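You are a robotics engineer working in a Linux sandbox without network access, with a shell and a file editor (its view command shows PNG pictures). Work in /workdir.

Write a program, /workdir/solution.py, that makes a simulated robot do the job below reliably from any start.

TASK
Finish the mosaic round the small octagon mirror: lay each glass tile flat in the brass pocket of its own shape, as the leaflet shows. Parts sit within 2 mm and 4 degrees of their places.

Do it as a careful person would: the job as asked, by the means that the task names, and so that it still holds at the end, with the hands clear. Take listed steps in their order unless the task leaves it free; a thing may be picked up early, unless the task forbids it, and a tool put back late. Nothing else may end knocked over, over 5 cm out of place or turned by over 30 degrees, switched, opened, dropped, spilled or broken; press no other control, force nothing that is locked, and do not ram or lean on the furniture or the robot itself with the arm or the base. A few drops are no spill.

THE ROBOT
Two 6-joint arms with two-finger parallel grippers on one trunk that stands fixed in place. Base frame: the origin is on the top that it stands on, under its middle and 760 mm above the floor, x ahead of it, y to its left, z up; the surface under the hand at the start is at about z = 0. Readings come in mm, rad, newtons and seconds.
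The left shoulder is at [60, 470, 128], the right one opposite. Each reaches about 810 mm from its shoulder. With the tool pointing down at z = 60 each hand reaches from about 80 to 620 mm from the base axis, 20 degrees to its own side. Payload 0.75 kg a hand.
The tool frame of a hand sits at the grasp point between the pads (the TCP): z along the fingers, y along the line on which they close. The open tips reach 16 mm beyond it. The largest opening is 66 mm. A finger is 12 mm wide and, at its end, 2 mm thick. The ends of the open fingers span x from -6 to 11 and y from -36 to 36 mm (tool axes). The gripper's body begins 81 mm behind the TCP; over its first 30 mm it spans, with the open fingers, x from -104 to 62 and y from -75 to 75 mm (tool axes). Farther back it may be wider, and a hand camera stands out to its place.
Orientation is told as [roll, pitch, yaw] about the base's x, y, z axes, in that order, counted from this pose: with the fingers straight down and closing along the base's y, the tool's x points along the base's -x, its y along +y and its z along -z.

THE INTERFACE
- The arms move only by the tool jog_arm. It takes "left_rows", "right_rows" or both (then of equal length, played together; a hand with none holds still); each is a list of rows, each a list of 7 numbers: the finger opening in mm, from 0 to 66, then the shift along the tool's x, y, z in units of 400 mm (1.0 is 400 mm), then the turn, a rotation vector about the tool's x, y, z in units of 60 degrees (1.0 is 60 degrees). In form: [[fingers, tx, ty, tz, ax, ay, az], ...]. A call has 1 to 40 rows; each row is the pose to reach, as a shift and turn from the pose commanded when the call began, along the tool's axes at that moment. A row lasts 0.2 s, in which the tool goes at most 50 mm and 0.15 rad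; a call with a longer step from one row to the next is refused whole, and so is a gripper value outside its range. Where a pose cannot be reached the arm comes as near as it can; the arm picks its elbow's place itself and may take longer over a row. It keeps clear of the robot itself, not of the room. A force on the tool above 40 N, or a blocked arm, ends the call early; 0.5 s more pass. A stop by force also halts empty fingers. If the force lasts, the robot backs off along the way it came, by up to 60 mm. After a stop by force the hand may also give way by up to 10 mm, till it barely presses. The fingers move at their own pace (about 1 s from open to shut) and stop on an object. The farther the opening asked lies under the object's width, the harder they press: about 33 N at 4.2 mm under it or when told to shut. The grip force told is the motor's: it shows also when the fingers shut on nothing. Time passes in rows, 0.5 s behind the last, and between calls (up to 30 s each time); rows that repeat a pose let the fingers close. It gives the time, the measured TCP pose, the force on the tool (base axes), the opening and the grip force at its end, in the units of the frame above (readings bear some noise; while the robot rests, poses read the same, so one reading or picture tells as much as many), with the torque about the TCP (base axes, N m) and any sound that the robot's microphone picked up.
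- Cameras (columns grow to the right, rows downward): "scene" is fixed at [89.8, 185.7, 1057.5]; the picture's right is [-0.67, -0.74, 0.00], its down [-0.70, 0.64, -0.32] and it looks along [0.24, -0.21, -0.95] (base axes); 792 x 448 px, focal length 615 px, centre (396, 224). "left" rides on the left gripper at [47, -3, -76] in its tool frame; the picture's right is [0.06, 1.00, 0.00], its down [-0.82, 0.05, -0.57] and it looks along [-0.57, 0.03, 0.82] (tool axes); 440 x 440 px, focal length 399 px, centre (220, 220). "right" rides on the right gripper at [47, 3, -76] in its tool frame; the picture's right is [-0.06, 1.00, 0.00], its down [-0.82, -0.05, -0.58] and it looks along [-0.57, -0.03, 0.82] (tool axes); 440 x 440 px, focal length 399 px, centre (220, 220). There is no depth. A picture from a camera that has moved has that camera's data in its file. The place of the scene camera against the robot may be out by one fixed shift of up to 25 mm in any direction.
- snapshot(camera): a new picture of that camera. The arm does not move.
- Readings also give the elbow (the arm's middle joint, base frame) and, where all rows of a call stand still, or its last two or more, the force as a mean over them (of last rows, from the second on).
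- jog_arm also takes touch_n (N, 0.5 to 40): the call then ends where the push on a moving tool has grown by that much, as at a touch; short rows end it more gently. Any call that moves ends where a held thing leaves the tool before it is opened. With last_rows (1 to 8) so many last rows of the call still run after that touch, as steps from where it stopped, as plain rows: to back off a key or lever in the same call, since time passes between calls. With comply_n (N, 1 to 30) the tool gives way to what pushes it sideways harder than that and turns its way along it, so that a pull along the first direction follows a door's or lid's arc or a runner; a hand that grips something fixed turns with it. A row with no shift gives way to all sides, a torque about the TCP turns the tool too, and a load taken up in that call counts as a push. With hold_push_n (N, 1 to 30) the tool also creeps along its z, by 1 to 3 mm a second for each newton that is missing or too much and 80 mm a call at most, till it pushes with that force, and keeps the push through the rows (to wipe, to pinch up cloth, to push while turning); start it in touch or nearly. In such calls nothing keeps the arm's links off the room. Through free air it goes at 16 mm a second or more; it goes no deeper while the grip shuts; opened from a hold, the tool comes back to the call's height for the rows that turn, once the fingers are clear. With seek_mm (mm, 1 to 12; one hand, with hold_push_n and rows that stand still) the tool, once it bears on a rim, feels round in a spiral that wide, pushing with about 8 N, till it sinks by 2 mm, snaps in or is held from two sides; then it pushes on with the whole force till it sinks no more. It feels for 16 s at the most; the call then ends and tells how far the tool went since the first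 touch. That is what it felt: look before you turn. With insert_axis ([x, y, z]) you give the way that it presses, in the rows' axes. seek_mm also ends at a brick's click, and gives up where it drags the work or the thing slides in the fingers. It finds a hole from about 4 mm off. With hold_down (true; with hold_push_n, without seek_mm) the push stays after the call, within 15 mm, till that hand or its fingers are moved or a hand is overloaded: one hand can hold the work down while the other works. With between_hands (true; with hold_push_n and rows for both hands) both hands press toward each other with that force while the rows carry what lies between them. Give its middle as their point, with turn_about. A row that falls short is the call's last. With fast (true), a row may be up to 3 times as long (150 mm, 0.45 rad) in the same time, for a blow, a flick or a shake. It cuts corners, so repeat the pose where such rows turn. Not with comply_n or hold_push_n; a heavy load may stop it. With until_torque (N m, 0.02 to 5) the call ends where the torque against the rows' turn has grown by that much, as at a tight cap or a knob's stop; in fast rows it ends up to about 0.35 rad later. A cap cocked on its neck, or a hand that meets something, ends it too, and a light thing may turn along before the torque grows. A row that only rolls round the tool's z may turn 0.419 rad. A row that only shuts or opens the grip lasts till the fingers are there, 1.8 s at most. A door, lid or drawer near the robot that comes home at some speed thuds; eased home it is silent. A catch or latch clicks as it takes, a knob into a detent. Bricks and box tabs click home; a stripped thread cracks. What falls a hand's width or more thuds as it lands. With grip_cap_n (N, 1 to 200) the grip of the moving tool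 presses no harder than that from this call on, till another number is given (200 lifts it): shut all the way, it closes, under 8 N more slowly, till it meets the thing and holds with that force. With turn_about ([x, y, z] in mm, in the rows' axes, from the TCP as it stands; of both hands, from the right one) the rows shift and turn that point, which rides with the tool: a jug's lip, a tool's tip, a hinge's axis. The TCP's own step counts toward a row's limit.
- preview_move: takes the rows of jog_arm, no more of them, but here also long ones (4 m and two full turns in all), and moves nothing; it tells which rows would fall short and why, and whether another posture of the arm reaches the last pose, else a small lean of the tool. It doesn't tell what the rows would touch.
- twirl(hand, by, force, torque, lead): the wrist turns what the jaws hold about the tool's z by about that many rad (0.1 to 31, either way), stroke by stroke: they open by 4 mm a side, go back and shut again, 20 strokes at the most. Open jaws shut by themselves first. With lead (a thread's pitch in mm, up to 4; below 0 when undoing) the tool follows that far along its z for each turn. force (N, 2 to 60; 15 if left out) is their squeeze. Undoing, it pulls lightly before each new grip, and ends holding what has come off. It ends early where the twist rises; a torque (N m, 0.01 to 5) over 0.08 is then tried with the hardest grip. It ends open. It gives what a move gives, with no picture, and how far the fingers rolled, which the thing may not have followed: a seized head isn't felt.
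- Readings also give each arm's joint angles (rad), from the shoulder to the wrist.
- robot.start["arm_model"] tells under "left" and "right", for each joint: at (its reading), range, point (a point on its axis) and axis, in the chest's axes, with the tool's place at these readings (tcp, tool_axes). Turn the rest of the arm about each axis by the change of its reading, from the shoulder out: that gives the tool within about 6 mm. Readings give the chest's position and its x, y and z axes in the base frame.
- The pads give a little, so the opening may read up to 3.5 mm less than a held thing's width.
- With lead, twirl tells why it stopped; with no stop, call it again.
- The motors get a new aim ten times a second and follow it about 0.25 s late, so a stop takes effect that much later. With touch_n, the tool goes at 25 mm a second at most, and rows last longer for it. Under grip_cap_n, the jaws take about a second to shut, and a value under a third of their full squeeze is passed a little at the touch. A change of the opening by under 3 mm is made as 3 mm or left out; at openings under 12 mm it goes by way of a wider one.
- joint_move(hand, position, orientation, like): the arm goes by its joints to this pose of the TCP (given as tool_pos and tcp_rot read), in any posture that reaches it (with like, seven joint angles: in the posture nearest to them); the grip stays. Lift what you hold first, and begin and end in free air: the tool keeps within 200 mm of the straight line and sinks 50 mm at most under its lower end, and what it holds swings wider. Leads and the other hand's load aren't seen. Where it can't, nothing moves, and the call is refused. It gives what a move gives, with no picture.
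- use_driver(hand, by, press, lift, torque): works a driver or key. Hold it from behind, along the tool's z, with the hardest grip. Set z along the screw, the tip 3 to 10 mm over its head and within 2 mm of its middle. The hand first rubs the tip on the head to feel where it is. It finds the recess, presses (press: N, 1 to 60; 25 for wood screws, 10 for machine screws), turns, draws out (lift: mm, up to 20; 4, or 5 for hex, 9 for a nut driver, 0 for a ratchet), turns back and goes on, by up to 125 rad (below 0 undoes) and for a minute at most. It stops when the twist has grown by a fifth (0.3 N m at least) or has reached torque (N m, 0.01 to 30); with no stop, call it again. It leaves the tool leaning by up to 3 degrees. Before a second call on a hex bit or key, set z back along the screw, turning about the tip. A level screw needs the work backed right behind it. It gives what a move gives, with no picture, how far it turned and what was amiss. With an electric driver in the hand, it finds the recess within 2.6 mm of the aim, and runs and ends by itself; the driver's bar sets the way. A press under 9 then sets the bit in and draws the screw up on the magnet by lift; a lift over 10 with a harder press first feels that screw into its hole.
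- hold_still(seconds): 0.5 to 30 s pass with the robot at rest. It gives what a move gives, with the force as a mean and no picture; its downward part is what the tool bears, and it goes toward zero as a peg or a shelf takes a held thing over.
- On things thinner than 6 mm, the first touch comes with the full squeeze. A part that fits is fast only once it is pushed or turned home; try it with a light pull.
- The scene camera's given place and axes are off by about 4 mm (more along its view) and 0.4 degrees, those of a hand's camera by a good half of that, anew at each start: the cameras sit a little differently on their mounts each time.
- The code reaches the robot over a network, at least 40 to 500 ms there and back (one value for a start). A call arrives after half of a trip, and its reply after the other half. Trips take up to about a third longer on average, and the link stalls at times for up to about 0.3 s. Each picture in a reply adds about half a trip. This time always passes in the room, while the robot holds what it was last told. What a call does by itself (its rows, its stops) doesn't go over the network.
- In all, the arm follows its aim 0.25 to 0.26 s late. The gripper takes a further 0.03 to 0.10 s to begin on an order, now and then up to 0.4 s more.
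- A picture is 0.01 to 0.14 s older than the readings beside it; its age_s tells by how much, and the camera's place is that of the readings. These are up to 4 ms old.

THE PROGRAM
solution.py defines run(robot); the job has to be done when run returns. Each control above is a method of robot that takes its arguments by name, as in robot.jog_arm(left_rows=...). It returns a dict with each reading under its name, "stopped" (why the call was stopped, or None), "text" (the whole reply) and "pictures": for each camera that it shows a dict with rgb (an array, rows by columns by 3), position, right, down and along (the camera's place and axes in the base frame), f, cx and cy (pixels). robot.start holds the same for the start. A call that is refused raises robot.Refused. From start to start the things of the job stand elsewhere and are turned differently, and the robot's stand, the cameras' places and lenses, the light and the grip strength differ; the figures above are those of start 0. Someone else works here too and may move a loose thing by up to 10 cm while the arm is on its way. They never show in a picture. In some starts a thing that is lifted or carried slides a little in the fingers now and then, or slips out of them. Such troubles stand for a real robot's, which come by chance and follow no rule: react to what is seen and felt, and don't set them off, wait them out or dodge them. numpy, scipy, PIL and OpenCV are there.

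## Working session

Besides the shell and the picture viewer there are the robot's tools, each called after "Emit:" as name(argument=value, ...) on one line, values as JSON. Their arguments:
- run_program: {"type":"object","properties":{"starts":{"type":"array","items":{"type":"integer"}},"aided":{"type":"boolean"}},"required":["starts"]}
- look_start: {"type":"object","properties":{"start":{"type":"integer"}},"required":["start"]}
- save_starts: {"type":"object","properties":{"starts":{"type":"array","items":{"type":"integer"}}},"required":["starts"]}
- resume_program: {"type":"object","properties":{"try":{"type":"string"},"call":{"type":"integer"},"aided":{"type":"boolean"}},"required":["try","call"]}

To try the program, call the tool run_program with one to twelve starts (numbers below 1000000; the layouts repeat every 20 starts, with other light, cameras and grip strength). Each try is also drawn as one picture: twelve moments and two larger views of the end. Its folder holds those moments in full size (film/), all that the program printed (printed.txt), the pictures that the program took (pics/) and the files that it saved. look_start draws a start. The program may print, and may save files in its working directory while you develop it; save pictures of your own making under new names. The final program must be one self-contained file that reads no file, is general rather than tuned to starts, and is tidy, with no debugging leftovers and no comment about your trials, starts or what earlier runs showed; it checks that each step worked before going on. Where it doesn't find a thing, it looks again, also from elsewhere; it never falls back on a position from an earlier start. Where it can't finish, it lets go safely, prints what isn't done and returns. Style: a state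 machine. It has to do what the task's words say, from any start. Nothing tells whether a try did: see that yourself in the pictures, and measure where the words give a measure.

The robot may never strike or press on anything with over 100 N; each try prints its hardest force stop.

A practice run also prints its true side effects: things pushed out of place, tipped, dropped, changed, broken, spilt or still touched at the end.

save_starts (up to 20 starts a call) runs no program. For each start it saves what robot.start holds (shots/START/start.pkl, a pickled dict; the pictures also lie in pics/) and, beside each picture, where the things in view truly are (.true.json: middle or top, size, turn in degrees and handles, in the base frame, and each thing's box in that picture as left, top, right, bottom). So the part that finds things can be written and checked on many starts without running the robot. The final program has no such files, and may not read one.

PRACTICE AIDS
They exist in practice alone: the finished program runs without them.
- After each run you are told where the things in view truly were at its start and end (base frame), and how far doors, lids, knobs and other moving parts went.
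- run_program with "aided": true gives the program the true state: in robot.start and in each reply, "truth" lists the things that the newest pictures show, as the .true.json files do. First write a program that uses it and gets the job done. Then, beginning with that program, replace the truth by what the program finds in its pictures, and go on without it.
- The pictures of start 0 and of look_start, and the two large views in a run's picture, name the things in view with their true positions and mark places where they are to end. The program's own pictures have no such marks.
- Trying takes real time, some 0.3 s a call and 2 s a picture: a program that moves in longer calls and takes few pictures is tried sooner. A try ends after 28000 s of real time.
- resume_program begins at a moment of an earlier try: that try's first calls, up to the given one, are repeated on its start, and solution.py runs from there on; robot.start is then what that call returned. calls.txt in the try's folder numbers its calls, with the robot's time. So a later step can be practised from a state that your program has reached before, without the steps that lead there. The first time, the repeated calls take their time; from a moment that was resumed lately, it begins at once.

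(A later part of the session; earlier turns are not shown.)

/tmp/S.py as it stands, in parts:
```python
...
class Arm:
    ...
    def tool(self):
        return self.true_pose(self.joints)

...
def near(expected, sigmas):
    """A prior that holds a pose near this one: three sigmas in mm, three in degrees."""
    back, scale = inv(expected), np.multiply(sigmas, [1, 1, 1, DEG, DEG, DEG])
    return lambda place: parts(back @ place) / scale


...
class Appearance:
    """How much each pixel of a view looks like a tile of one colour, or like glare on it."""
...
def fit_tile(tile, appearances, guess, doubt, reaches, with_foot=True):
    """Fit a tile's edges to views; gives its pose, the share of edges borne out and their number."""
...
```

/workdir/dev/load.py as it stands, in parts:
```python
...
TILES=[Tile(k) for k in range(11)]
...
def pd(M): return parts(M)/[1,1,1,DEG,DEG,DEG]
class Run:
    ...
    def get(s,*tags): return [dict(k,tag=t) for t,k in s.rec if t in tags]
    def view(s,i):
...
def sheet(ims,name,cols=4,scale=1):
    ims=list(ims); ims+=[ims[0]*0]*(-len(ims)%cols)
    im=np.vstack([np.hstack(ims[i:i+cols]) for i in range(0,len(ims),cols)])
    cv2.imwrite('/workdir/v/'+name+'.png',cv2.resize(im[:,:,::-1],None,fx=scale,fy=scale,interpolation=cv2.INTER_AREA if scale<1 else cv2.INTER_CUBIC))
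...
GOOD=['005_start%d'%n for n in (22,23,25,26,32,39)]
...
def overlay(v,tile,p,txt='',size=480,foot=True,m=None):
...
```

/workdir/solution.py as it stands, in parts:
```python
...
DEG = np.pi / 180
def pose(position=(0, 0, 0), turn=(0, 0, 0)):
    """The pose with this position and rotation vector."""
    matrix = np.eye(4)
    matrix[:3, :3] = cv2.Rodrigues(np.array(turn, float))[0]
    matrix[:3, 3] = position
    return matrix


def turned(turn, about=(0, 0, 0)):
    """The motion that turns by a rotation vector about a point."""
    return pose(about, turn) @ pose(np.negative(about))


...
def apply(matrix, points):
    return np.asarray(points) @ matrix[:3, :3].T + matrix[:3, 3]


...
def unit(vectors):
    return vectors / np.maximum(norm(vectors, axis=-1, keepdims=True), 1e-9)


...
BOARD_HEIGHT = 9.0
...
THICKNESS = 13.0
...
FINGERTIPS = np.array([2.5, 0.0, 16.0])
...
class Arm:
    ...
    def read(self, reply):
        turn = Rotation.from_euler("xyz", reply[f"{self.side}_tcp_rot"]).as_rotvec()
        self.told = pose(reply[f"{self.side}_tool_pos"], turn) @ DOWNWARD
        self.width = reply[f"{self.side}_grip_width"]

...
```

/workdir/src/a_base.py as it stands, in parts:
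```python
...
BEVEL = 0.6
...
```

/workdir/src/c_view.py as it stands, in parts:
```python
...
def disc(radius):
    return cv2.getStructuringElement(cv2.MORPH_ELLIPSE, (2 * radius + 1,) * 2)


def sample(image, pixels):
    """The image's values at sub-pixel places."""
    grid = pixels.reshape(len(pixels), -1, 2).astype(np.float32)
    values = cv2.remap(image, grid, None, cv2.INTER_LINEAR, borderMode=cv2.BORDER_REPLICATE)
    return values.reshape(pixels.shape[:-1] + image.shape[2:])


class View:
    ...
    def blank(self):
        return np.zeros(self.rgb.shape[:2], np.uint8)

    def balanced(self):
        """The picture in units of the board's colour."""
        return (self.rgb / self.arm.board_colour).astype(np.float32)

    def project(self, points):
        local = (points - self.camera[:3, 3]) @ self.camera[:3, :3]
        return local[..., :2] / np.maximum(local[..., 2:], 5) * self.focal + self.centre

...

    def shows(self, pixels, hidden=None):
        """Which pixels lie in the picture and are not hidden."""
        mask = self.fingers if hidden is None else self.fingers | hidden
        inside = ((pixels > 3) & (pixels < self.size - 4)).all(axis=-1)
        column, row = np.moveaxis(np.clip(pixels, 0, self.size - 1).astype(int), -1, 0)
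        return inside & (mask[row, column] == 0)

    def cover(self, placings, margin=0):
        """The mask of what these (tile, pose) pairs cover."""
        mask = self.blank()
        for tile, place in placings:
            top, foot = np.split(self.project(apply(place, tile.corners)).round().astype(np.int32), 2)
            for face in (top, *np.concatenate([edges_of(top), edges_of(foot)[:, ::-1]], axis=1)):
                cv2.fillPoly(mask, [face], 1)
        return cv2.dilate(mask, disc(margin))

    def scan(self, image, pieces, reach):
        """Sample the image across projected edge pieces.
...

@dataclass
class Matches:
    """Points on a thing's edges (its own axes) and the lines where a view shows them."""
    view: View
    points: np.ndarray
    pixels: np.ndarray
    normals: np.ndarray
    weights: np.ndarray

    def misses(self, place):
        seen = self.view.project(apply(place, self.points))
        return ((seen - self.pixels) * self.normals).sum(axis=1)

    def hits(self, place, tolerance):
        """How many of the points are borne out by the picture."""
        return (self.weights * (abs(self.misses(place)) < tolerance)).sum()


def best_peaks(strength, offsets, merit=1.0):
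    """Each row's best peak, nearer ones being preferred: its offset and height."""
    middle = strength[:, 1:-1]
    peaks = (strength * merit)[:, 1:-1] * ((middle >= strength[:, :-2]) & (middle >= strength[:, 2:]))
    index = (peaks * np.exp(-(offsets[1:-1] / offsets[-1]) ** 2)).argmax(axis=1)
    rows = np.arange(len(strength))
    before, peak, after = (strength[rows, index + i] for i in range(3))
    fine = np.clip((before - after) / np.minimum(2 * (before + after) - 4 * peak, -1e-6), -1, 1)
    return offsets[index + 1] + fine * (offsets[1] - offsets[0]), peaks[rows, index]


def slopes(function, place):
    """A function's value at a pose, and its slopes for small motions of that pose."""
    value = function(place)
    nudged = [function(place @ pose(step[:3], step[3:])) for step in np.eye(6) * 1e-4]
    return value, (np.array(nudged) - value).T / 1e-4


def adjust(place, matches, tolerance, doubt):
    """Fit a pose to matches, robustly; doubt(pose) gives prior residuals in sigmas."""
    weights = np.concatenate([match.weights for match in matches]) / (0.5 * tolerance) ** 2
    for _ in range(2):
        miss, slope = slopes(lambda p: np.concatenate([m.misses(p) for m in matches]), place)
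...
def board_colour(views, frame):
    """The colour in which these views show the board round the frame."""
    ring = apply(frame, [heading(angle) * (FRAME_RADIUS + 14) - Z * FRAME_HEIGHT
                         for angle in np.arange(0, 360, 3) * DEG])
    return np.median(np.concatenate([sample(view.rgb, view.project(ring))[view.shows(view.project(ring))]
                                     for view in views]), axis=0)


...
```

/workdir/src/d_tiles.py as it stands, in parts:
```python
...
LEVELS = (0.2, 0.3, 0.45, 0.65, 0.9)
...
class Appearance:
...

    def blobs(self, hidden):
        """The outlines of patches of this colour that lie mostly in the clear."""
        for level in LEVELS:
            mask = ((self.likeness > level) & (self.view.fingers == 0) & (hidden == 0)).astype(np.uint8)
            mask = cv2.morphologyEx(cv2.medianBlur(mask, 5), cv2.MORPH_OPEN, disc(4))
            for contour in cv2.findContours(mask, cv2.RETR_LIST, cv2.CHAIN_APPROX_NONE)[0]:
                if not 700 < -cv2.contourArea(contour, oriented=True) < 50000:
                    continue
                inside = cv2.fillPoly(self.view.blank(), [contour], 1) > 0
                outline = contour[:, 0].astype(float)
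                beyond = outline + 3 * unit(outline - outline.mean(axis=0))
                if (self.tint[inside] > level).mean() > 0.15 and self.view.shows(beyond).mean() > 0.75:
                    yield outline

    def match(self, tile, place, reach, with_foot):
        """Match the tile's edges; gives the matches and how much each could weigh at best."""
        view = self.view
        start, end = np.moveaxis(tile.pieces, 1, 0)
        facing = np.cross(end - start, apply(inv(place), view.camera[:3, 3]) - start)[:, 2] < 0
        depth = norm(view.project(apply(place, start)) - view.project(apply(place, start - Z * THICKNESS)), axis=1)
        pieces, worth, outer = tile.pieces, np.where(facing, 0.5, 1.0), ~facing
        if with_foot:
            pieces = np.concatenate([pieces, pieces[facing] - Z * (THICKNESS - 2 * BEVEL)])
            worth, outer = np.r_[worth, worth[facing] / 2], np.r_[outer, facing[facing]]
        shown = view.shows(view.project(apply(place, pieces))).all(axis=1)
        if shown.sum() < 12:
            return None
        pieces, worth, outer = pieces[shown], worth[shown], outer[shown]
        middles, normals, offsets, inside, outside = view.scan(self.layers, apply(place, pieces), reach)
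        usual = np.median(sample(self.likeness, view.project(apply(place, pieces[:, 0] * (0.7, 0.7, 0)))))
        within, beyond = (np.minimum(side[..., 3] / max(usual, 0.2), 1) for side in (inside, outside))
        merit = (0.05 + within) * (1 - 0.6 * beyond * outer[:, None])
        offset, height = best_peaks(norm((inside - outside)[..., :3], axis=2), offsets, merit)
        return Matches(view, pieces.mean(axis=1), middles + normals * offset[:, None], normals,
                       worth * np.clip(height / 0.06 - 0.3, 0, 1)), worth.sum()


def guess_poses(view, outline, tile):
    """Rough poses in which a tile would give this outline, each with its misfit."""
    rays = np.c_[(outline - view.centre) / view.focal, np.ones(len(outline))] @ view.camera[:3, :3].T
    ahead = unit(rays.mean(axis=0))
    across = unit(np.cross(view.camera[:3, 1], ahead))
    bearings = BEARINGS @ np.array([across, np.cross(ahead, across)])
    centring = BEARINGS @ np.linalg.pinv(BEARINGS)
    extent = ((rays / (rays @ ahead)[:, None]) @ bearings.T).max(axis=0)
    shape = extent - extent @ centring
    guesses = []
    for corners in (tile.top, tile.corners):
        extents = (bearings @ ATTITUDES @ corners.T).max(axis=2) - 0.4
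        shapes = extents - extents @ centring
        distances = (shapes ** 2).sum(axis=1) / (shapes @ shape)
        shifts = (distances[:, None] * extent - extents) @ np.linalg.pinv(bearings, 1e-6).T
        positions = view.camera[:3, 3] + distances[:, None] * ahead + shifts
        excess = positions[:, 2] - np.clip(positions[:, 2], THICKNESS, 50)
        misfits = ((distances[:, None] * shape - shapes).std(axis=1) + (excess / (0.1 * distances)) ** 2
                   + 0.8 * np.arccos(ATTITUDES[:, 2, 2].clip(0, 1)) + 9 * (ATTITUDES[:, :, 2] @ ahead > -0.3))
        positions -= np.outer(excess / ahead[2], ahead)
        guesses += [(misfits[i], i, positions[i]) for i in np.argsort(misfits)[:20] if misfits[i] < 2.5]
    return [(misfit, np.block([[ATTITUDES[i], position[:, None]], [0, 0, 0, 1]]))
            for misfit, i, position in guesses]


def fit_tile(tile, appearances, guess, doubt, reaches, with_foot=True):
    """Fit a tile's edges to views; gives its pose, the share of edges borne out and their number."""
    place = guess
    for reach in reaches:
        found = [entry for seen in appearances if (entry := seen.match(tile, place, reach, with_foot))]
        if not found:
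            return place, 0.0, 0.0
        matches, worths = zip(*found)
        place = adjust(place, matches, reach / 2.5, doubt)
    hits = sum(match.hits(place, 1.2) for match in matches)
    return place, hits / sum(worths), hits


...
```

View /workdir/v/a.png

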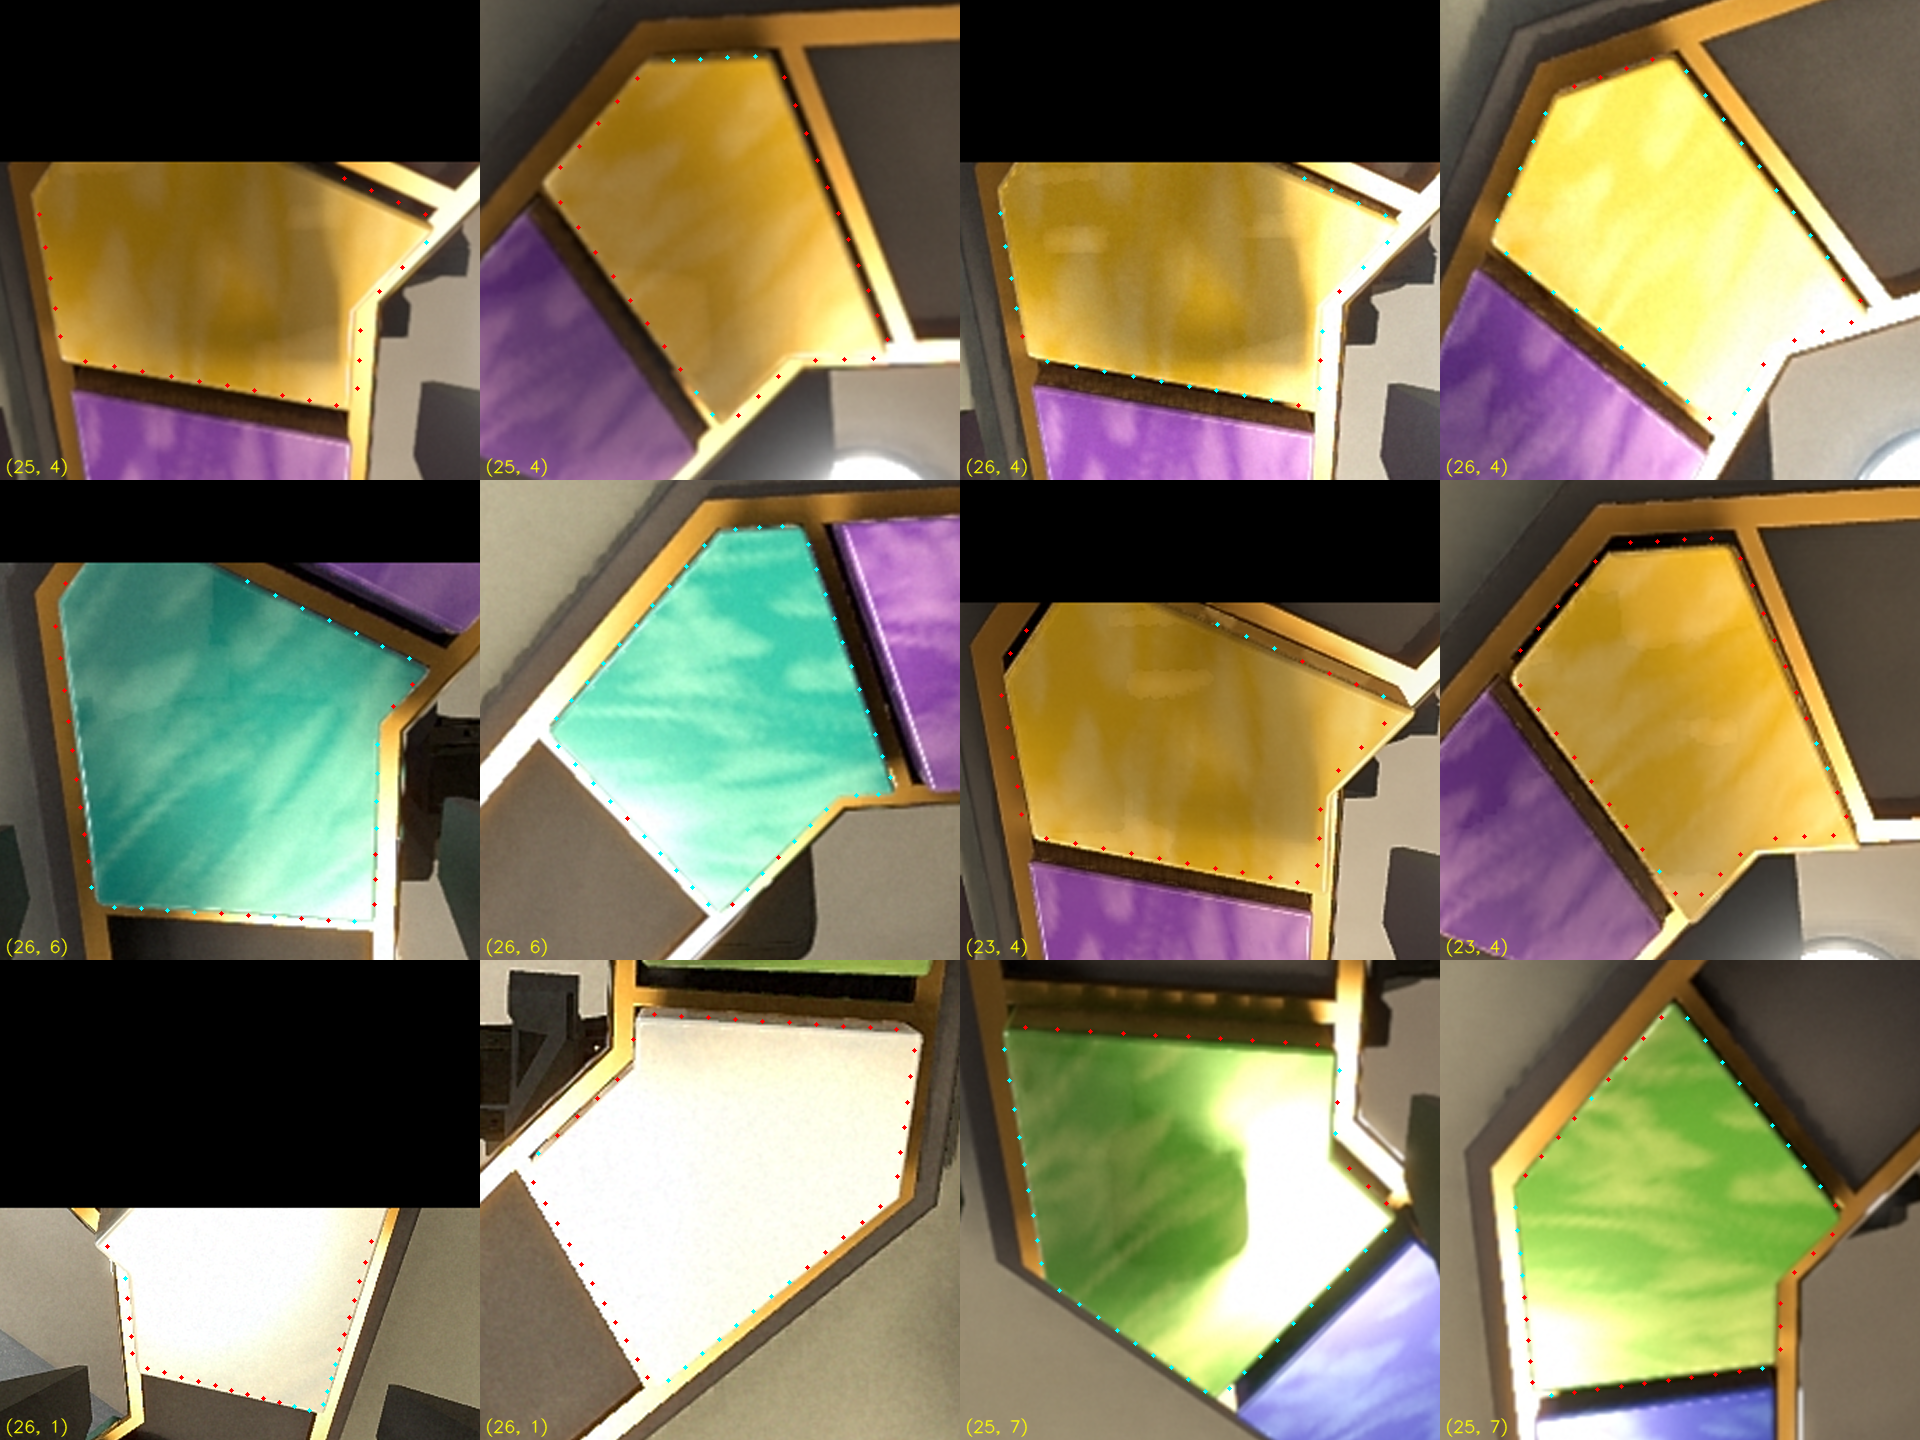

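```bash
cd /workdir && cat > dev/t16.py <<'E'
from load import *
ims=[]
for n,k in [(26,10),(26,2),(26,3),(23,8),(25,8),(39,2),(39,0),(26,9)]:
    r=Run('005_start%d'%n); F=r.cal['frame']; tile=TILES[k]
    es={e['tag']:e for e in r.get('held','hover') if e['k']==k}
    V={t:r.view(e['index']) for t,e in es.items()}
    gs=V['held'].tool@es['held']['hold']
    q,s,_=fit_tile(tile,[Appearance(V['held'],tile.colour)],gs,near(gs,(3,3,2,1,1,1)),(24,14,9,5,3,2.5))
    h=inv(V['held'].tool)@q
    print(n,k,pd(inv(gs)@q),s,V['held'].width,V['hover'].width)
    ims+=[overlay(v,tile,v.tool@h,(n,k,t)) for t,v in V.items()]
sheet(ims,'a',4)
E
cd dev; python t16.py
```

```text
26 10 [-0.31  2.84 -0.75  0.03  0.12  1.59] 1.0 42.3 41.8
26 2 [ 3.08 -0.36 -0.86  0.07  0.4  -0.06] 0.9549305242736165 41.5 41.5
26 3 [-1.21 -0.85 -0.06  0.58  0.57 -0.22] 0.9652173913043478 41.8 41.8
23 8 [-1.11  0.63 -1.6   0.61  0.5  -0.07] 0.910862949866693 41.6 41.6
25 8 [-0.55  0.31 -2.45 -0.05  0.07 -0.27] 0.9479166666666666 41.6 41.6
39 2 [-1.16 -0.84 -1.06  0.77 -0.81  0.62] 0.9667244339600588 41.5 41.5
39 0 [ 2.58 -1.26 -0.93  0.79  0.29  0.12] 0.8756953036785126 41.7 41.7
26 9 [-0.22  0.38 -0.42 -0.98  0.46 -0.38] 0.9578947368421052 41.5 41.5
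```

View /workdir/v/a.png

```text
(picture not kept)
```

```bash
cd /workdir && python - <<'E'
s=open('src/d_tiles.py').read()
a=s.index('    def blobs(self'); b=s.index('def guess_poses')
s=s[:a]+'''    def blobs(self, hidden):
        """The outlines of patches of this colour that lie mostly in the clear."""
        for image, level in [(self.tint, 0.55)] + [(self.likeness, level) for level in LEVELS]:
            mask = ((image > level) & ((self.view.fingers | hidden) == 0)).astype(np.uint8)
            mask = cv2.morphologyEx(cv2.medianBlur(mask, 5), cv2.MORPH_OPEN, disc(5))
            for contour in cv2.findContours(mask, cv2.RETR_LIST, cv2.CHAIN_APPROX_NONE)[0]:
                if not 700 < -cv2.contourArea(contour, oriented=True) < 50000:
                    continue
                tinted = self.tint[cv2.fillPoly(self.view.blank(), [contour], 1) > 0] > level
                outline = contour[:, 0].astype(float)
                beyond = outline + 3 * unit(outline - outline.mean(axis=0))
                if tinted.mean() > 0.15 and self.view.shows(beyond).mean() > 0.75:
                    yield outline

    def edges(self, tile, place, with_foot):
        """The visible pieces of a tile's edges, their worth, and which are on its outline."""
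        view, top = self.view, tile.pieces
        foot = top - Z * (THICKNESS - 2 * BEVEL)
        outward = unit(np.cross(top[:, 1] - top[:, 0], Z))
        facing = (unit(apply(inv(place), view.camera[:3, 3]) - top[:, 0]) * outward).sum(axis=1)
        side_worth = np.where(facing > 0.25, 0.4, 0.1) * (facing > 0.02)
        worth = np.r_[np.where(side_worth, side_worth, 1), side_worth * with_foot]
        outer = np.r_[side_worth == 0, side_worth > 0]
        pieces = np.concatenate([top, foot])
        shown = view.sees(apply(place, pieces)).all(axis=1) & (worth > 0)
        return pieces[shown], worth[shown], outer[shown]

    def match(self, tile, place, reach, with_foot):
        """Match a tile's edges; gives the matches and what they could weigh at best."""
        view = self.view
        pieces, worth, outer = self.edges(tile, place, with_foot)
        if len(pieces) < 12:
            return None
        middles, normals, offsets, inside, outside = view.scan(self.layers, apply(place, pieces), reach)
        usual = np.median(sample(self.likeness, view.project(apply(place, pieces[:, 0] * (0.7, 0.7, 0)))))
        within, beyond = (np.minimum(side[..., 3] / max(usual, 0.2), 1) for side in (inside, outside))
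        merit = (0.03 + within) * (1 - 0.6 * beyond * outer[:, None])
        contrast = np.sqrt(norm((inside - outside)[..., :3], axis=2))
        offset, height = best_peaks(np.maximum(contrast - 0.1, 0), offsets, merit)
        return Matches(view, pieces.mean(axis=1), middles + normals * offset[:, None], normals,
                       worth * np.clip(height / 0.12 - 0.2, 0, 1)), worth.sum()


'''+s[b:]
a=s.index('def fit_tile')
s=s[:a]+'''@dataclass
class Fit:
    """A tile's pose and the share of its edges that the pictures bear out."""
    pose: np.ndarray
    share: float


def fit_tile(tile, appearances, guess, doubt, reaches, with_foot=True):
    place = guess
    for reach in reaches:
        found = [entry for seen in appearances if (entry := seen.match(tile, place, reach, with_foot))]
        if not found:
            return Fit(guess, 0.0)
        matches, worths = zip(*found)
        place = adjust(place, matches, reach / 2.5, doubt)
    return Fit(place, sum(match.hits(place, 1.2) for match in matches) / (sum(worths) + 2))


def best_fit(fits):
    return max(fits, key=lambda fit: fit.share, default=Fit(None, 0.0))


def alike(first, second, distance, angle):
    change = inv(first) @ second
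    return norm(change[:3, 3]) < distance and np.trace(change) - 2 > 2 * np.cos(angle)


def find_tile(tile, views, twins=()):
    """Search the views for a tile, leaving out the known places of others of its colour."""
    appearances = [Appearance(view, tile.colour) for view in views]
    guesses = [guess for seen in appearances for outline in seen.blobs(seen.view.cover(twins))
               for guess in guess_poses(seen.view, outline, tile)]
    tried = [] if tile.pose is None else [tile.pose]
    for _, guess in sorted(guesses, key=lambda entry: entry[0]):
        if len(tried) < 16 and not any(alike(guess, other, 6, 20 * DEG) for other in tried):
            tried.append(guess)
    return best_fit(fit_tile(tile, appearances, guess, near(guess, (8, 8, 10, 12, 12, 10)),
                             (12, 8, 5, 3, 2.5)) for guess in tried)


def fit_in_hand(tile, view, hold):
    """Measure a held tile, which can slide and pitch between the pads; gives its hold."""
    expected = view.tool @ hold
    to_pads = inv(hold) @ pose(FINGERTIPS)
    held = near(expected @ to_pads, (1.5, 0.8, 1.5, 0.6, 1.5, 0.8))
    seen = [Appearance(view, tile.colour)]

    def attempt(slide, pitch, reaches):
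        guess = view.tool @ pose(slide) @ turned(Y * pitch, FINGERTIPS) @ hold
        doubt = near(guess @ to_pads, (2, 0.8, 2, 0.6, 2, 0.8))
        return fit_tile(tile, seen, guess, lambda place: doubt(place @ to_pads), reaches)

    fit = attempt((0, 0, 0), 0, (12, 7, 4, 3, 2.5))
    if fit.share < 0.8:
        other = best_fit(attempt((x, 0, z), pitch * DEG, (14, 8, 4, 3, 2.5)) for x, z, pitch
                         in itertools.product((-5, 0, 5), (0, 3), (-16, -8, 0, 8, 16)))
        fit = other if other.share > fit.share + 0.08 else fit
    return Fit(inv(view.tool) @ fit.pose, fit.share)


'''
s=s.replace('''    expected = view.tool @ hold
''','').replace('''    held = near(expected @ to_pads, (1.5, 0.8, 1.5, 0.6, 1.5, 0.8))
''','')
open('src/d_tiles.py','w').write(s)
s=open('src/c_view.py').read()
a=s.index('    def shows('); b=s.index('    def cover(')
s=s[:a]+'''    def holds(self, pixels):
        return ((pixels > 3) & (pixels < self.size - 4)).all(axis=-1)

    def shows(self, pixels, hidden=None):
        """Which pixels lie in the picture and are not hidden."""
        mask = self.fingers if hidden is None else self.fingers | hidden
        column, row = np.moveaxis(np.clip(pixels, 0, self.size - 1).astype(int), -1, 0)
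        return self.holds(pixels) & (mask[row, column] == 0)

    def sees(self, points):
        """Which points are in view; the fingers never hide what lies between them."""
        pixels = self.project(points)
        between = abs(apply(inv(self.tool), points)[..., 1]) < self.width / 2 + 2
        return self.shows(pixels) | between & self.holds(pixels)

'''+s[b:]
s=s.replace('FRAME_RADIUS + 14','FRAME_RADIUS + 20')
open('src/c_view.py','w').write(s)
E
cat > src/e_room.py <<'E'
# ---------------------------------------------------------------- room to move

# Points on the outside of the gripper's body and of its camera bracket.
GRIPPER = np.array([(x, side * y, z) for side in (-1, 1) for z in (-81, -120, -160) for x, y in
                    ((35, 75), (0, 75), (-35, 75), (-70, 30), (-106, 25), (62, 15), (48, 45))]
                   + [(x, side * 60, -35) for side in (-1, 1) for x in (-15, 20)])
# Points on a finger from its tip to its root, with y counted from its pad.
FINGER_SKIN = np.array([np.add(tip, share * np.subtract(root, tip)) for tip, root in (
    ((-2, 0, 16), (-22, 0, -43)), ((3, 0, 16), (-2, 0, -40)), ((8, 0, 16), (18, 0, -35)),
    ((-2, 2, 16), (-22, 45, -50)), ((3, 2, 16), (-2, 35, -42)), ((8, 2, 16), (18, 26, -35)))
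    for share in (0, 0.07, 0.15, 0.25, 0.4, 0.6, 1)])
LEAFLET_LEAN = 30 * DEG
MAP_CORNER = np.array([-50, -750])
MAP_SIZE = (1500, 850)
MAP_CELL = 5


def cells(points):
    """Row and column of points in a map with one cell to the mm."""
    column, row = np.moveaxis((np.asarray(points)[..., :2] - MAP_CORNER).round().astype(int), -1, 0)
    return row.clip(0, MAP_SIZE[0] - 1), column.clip(0, MAP_SIZE[1] - 1)


def largest_patch(mask):
    """The places of the largest connected patch in a coarse map."""
    mask = cv2.morphologyEx(mask.astype(np.uint8), cv2.MORPH_OPEN, disc(1))
    contours = cv2.findContours(mask, cv2.RETR_EXTERNAL, cv2.CHAIN_APPROX_NONE)[0]
    contour = max(contours, key=cv2.contourArea, default=np.zeros((0, 1, 2)))
    return ((contour[:, 0] + 0.5) * MAP_CELL + MAP_CORNER).astype(np.float32)


def ground_plan(views):
    """The colours of the table as seen from above, in a coarse map; black where unseen."""
    rows, columns = np.indices(np.array(MAP_SIZE) // MAP_CELL)
    places = np.dstack([(np.dstack([columns, rows]) + 0.5) * MAP_CELL + MAP_CORNER,
                        np.full(rows.shape, BOARD_HEIGHT / 2)])
    total, weight = np.zeros(places.shape), np.full(rows.shape, 1e-30)
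    for view in views:
        pixels = view.project(places)
        steepness = unit(view.camera[:3, 3] - places)[..., 2] ** 30 * view.shows(pixels)
        total += sample(cv2.blur(view.balanced(), (5, 5)), pixels) * steepness[..., None]
        weight += steepness
    return places, (total / weight[..., None]).astype(np.float32)


class Room:
    """Where the frame, the board, the leaflet and the robot's own posts stand."""

    def __init__(self, arms, tiles):
        self.posts = [(np.zeros(2), 35.0)] + [(arm.shoulder[:2], 60.0) for arm in arms]
        self.tiles = tiles
        self.frame = None
        self.board = None
        self.leaflet = None
        self.cluttered = None

    def map_out(self, views):
        """Tell the board, the leaflet behind it and the bare table by their colours."""
        places, plan = ground_plan(views)
        hue, saturation, value = cv2.split(cv2.cvtColor(plan, cv2.COLOR_RGB2HSV))
        warmth = (plan[..., 0] - plan[..., 1]) / (value + 0.01)
        self.dbg = plan, warmth, saturation, value

E
git -C /workdir status >/dev/null 2>&1; sed -n '/def clearance/,/^        return None/p' solution.py >> src/e_room.py; printf '\n\n' >> src/e_room.py
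cat > dev/t17.py <<'E'
from load import *
ims=[];w=[]
for n in GOOD:
    r=Run(n); vs=[r.view(e['index']) for e in r.get('survey')]
    room=Room(list(r.arms.values()),TILES); room.frame=r.cal['frame']; room.map_out(vs)
    plan,warmth,sat,val=room.dbg
    ims.append((plan*130).clip(0,255).astype(np.uint8)); w.append(cv2.applyColorMap((128+warmth*1000).clip(0,255).astype(np.uint8),cv2.COLORMAP_JET)[:,:,::-1])
sheet(ims+w,'a',6,1.8)
E
cd dev; python t17.py
```

```text
(no output)
```

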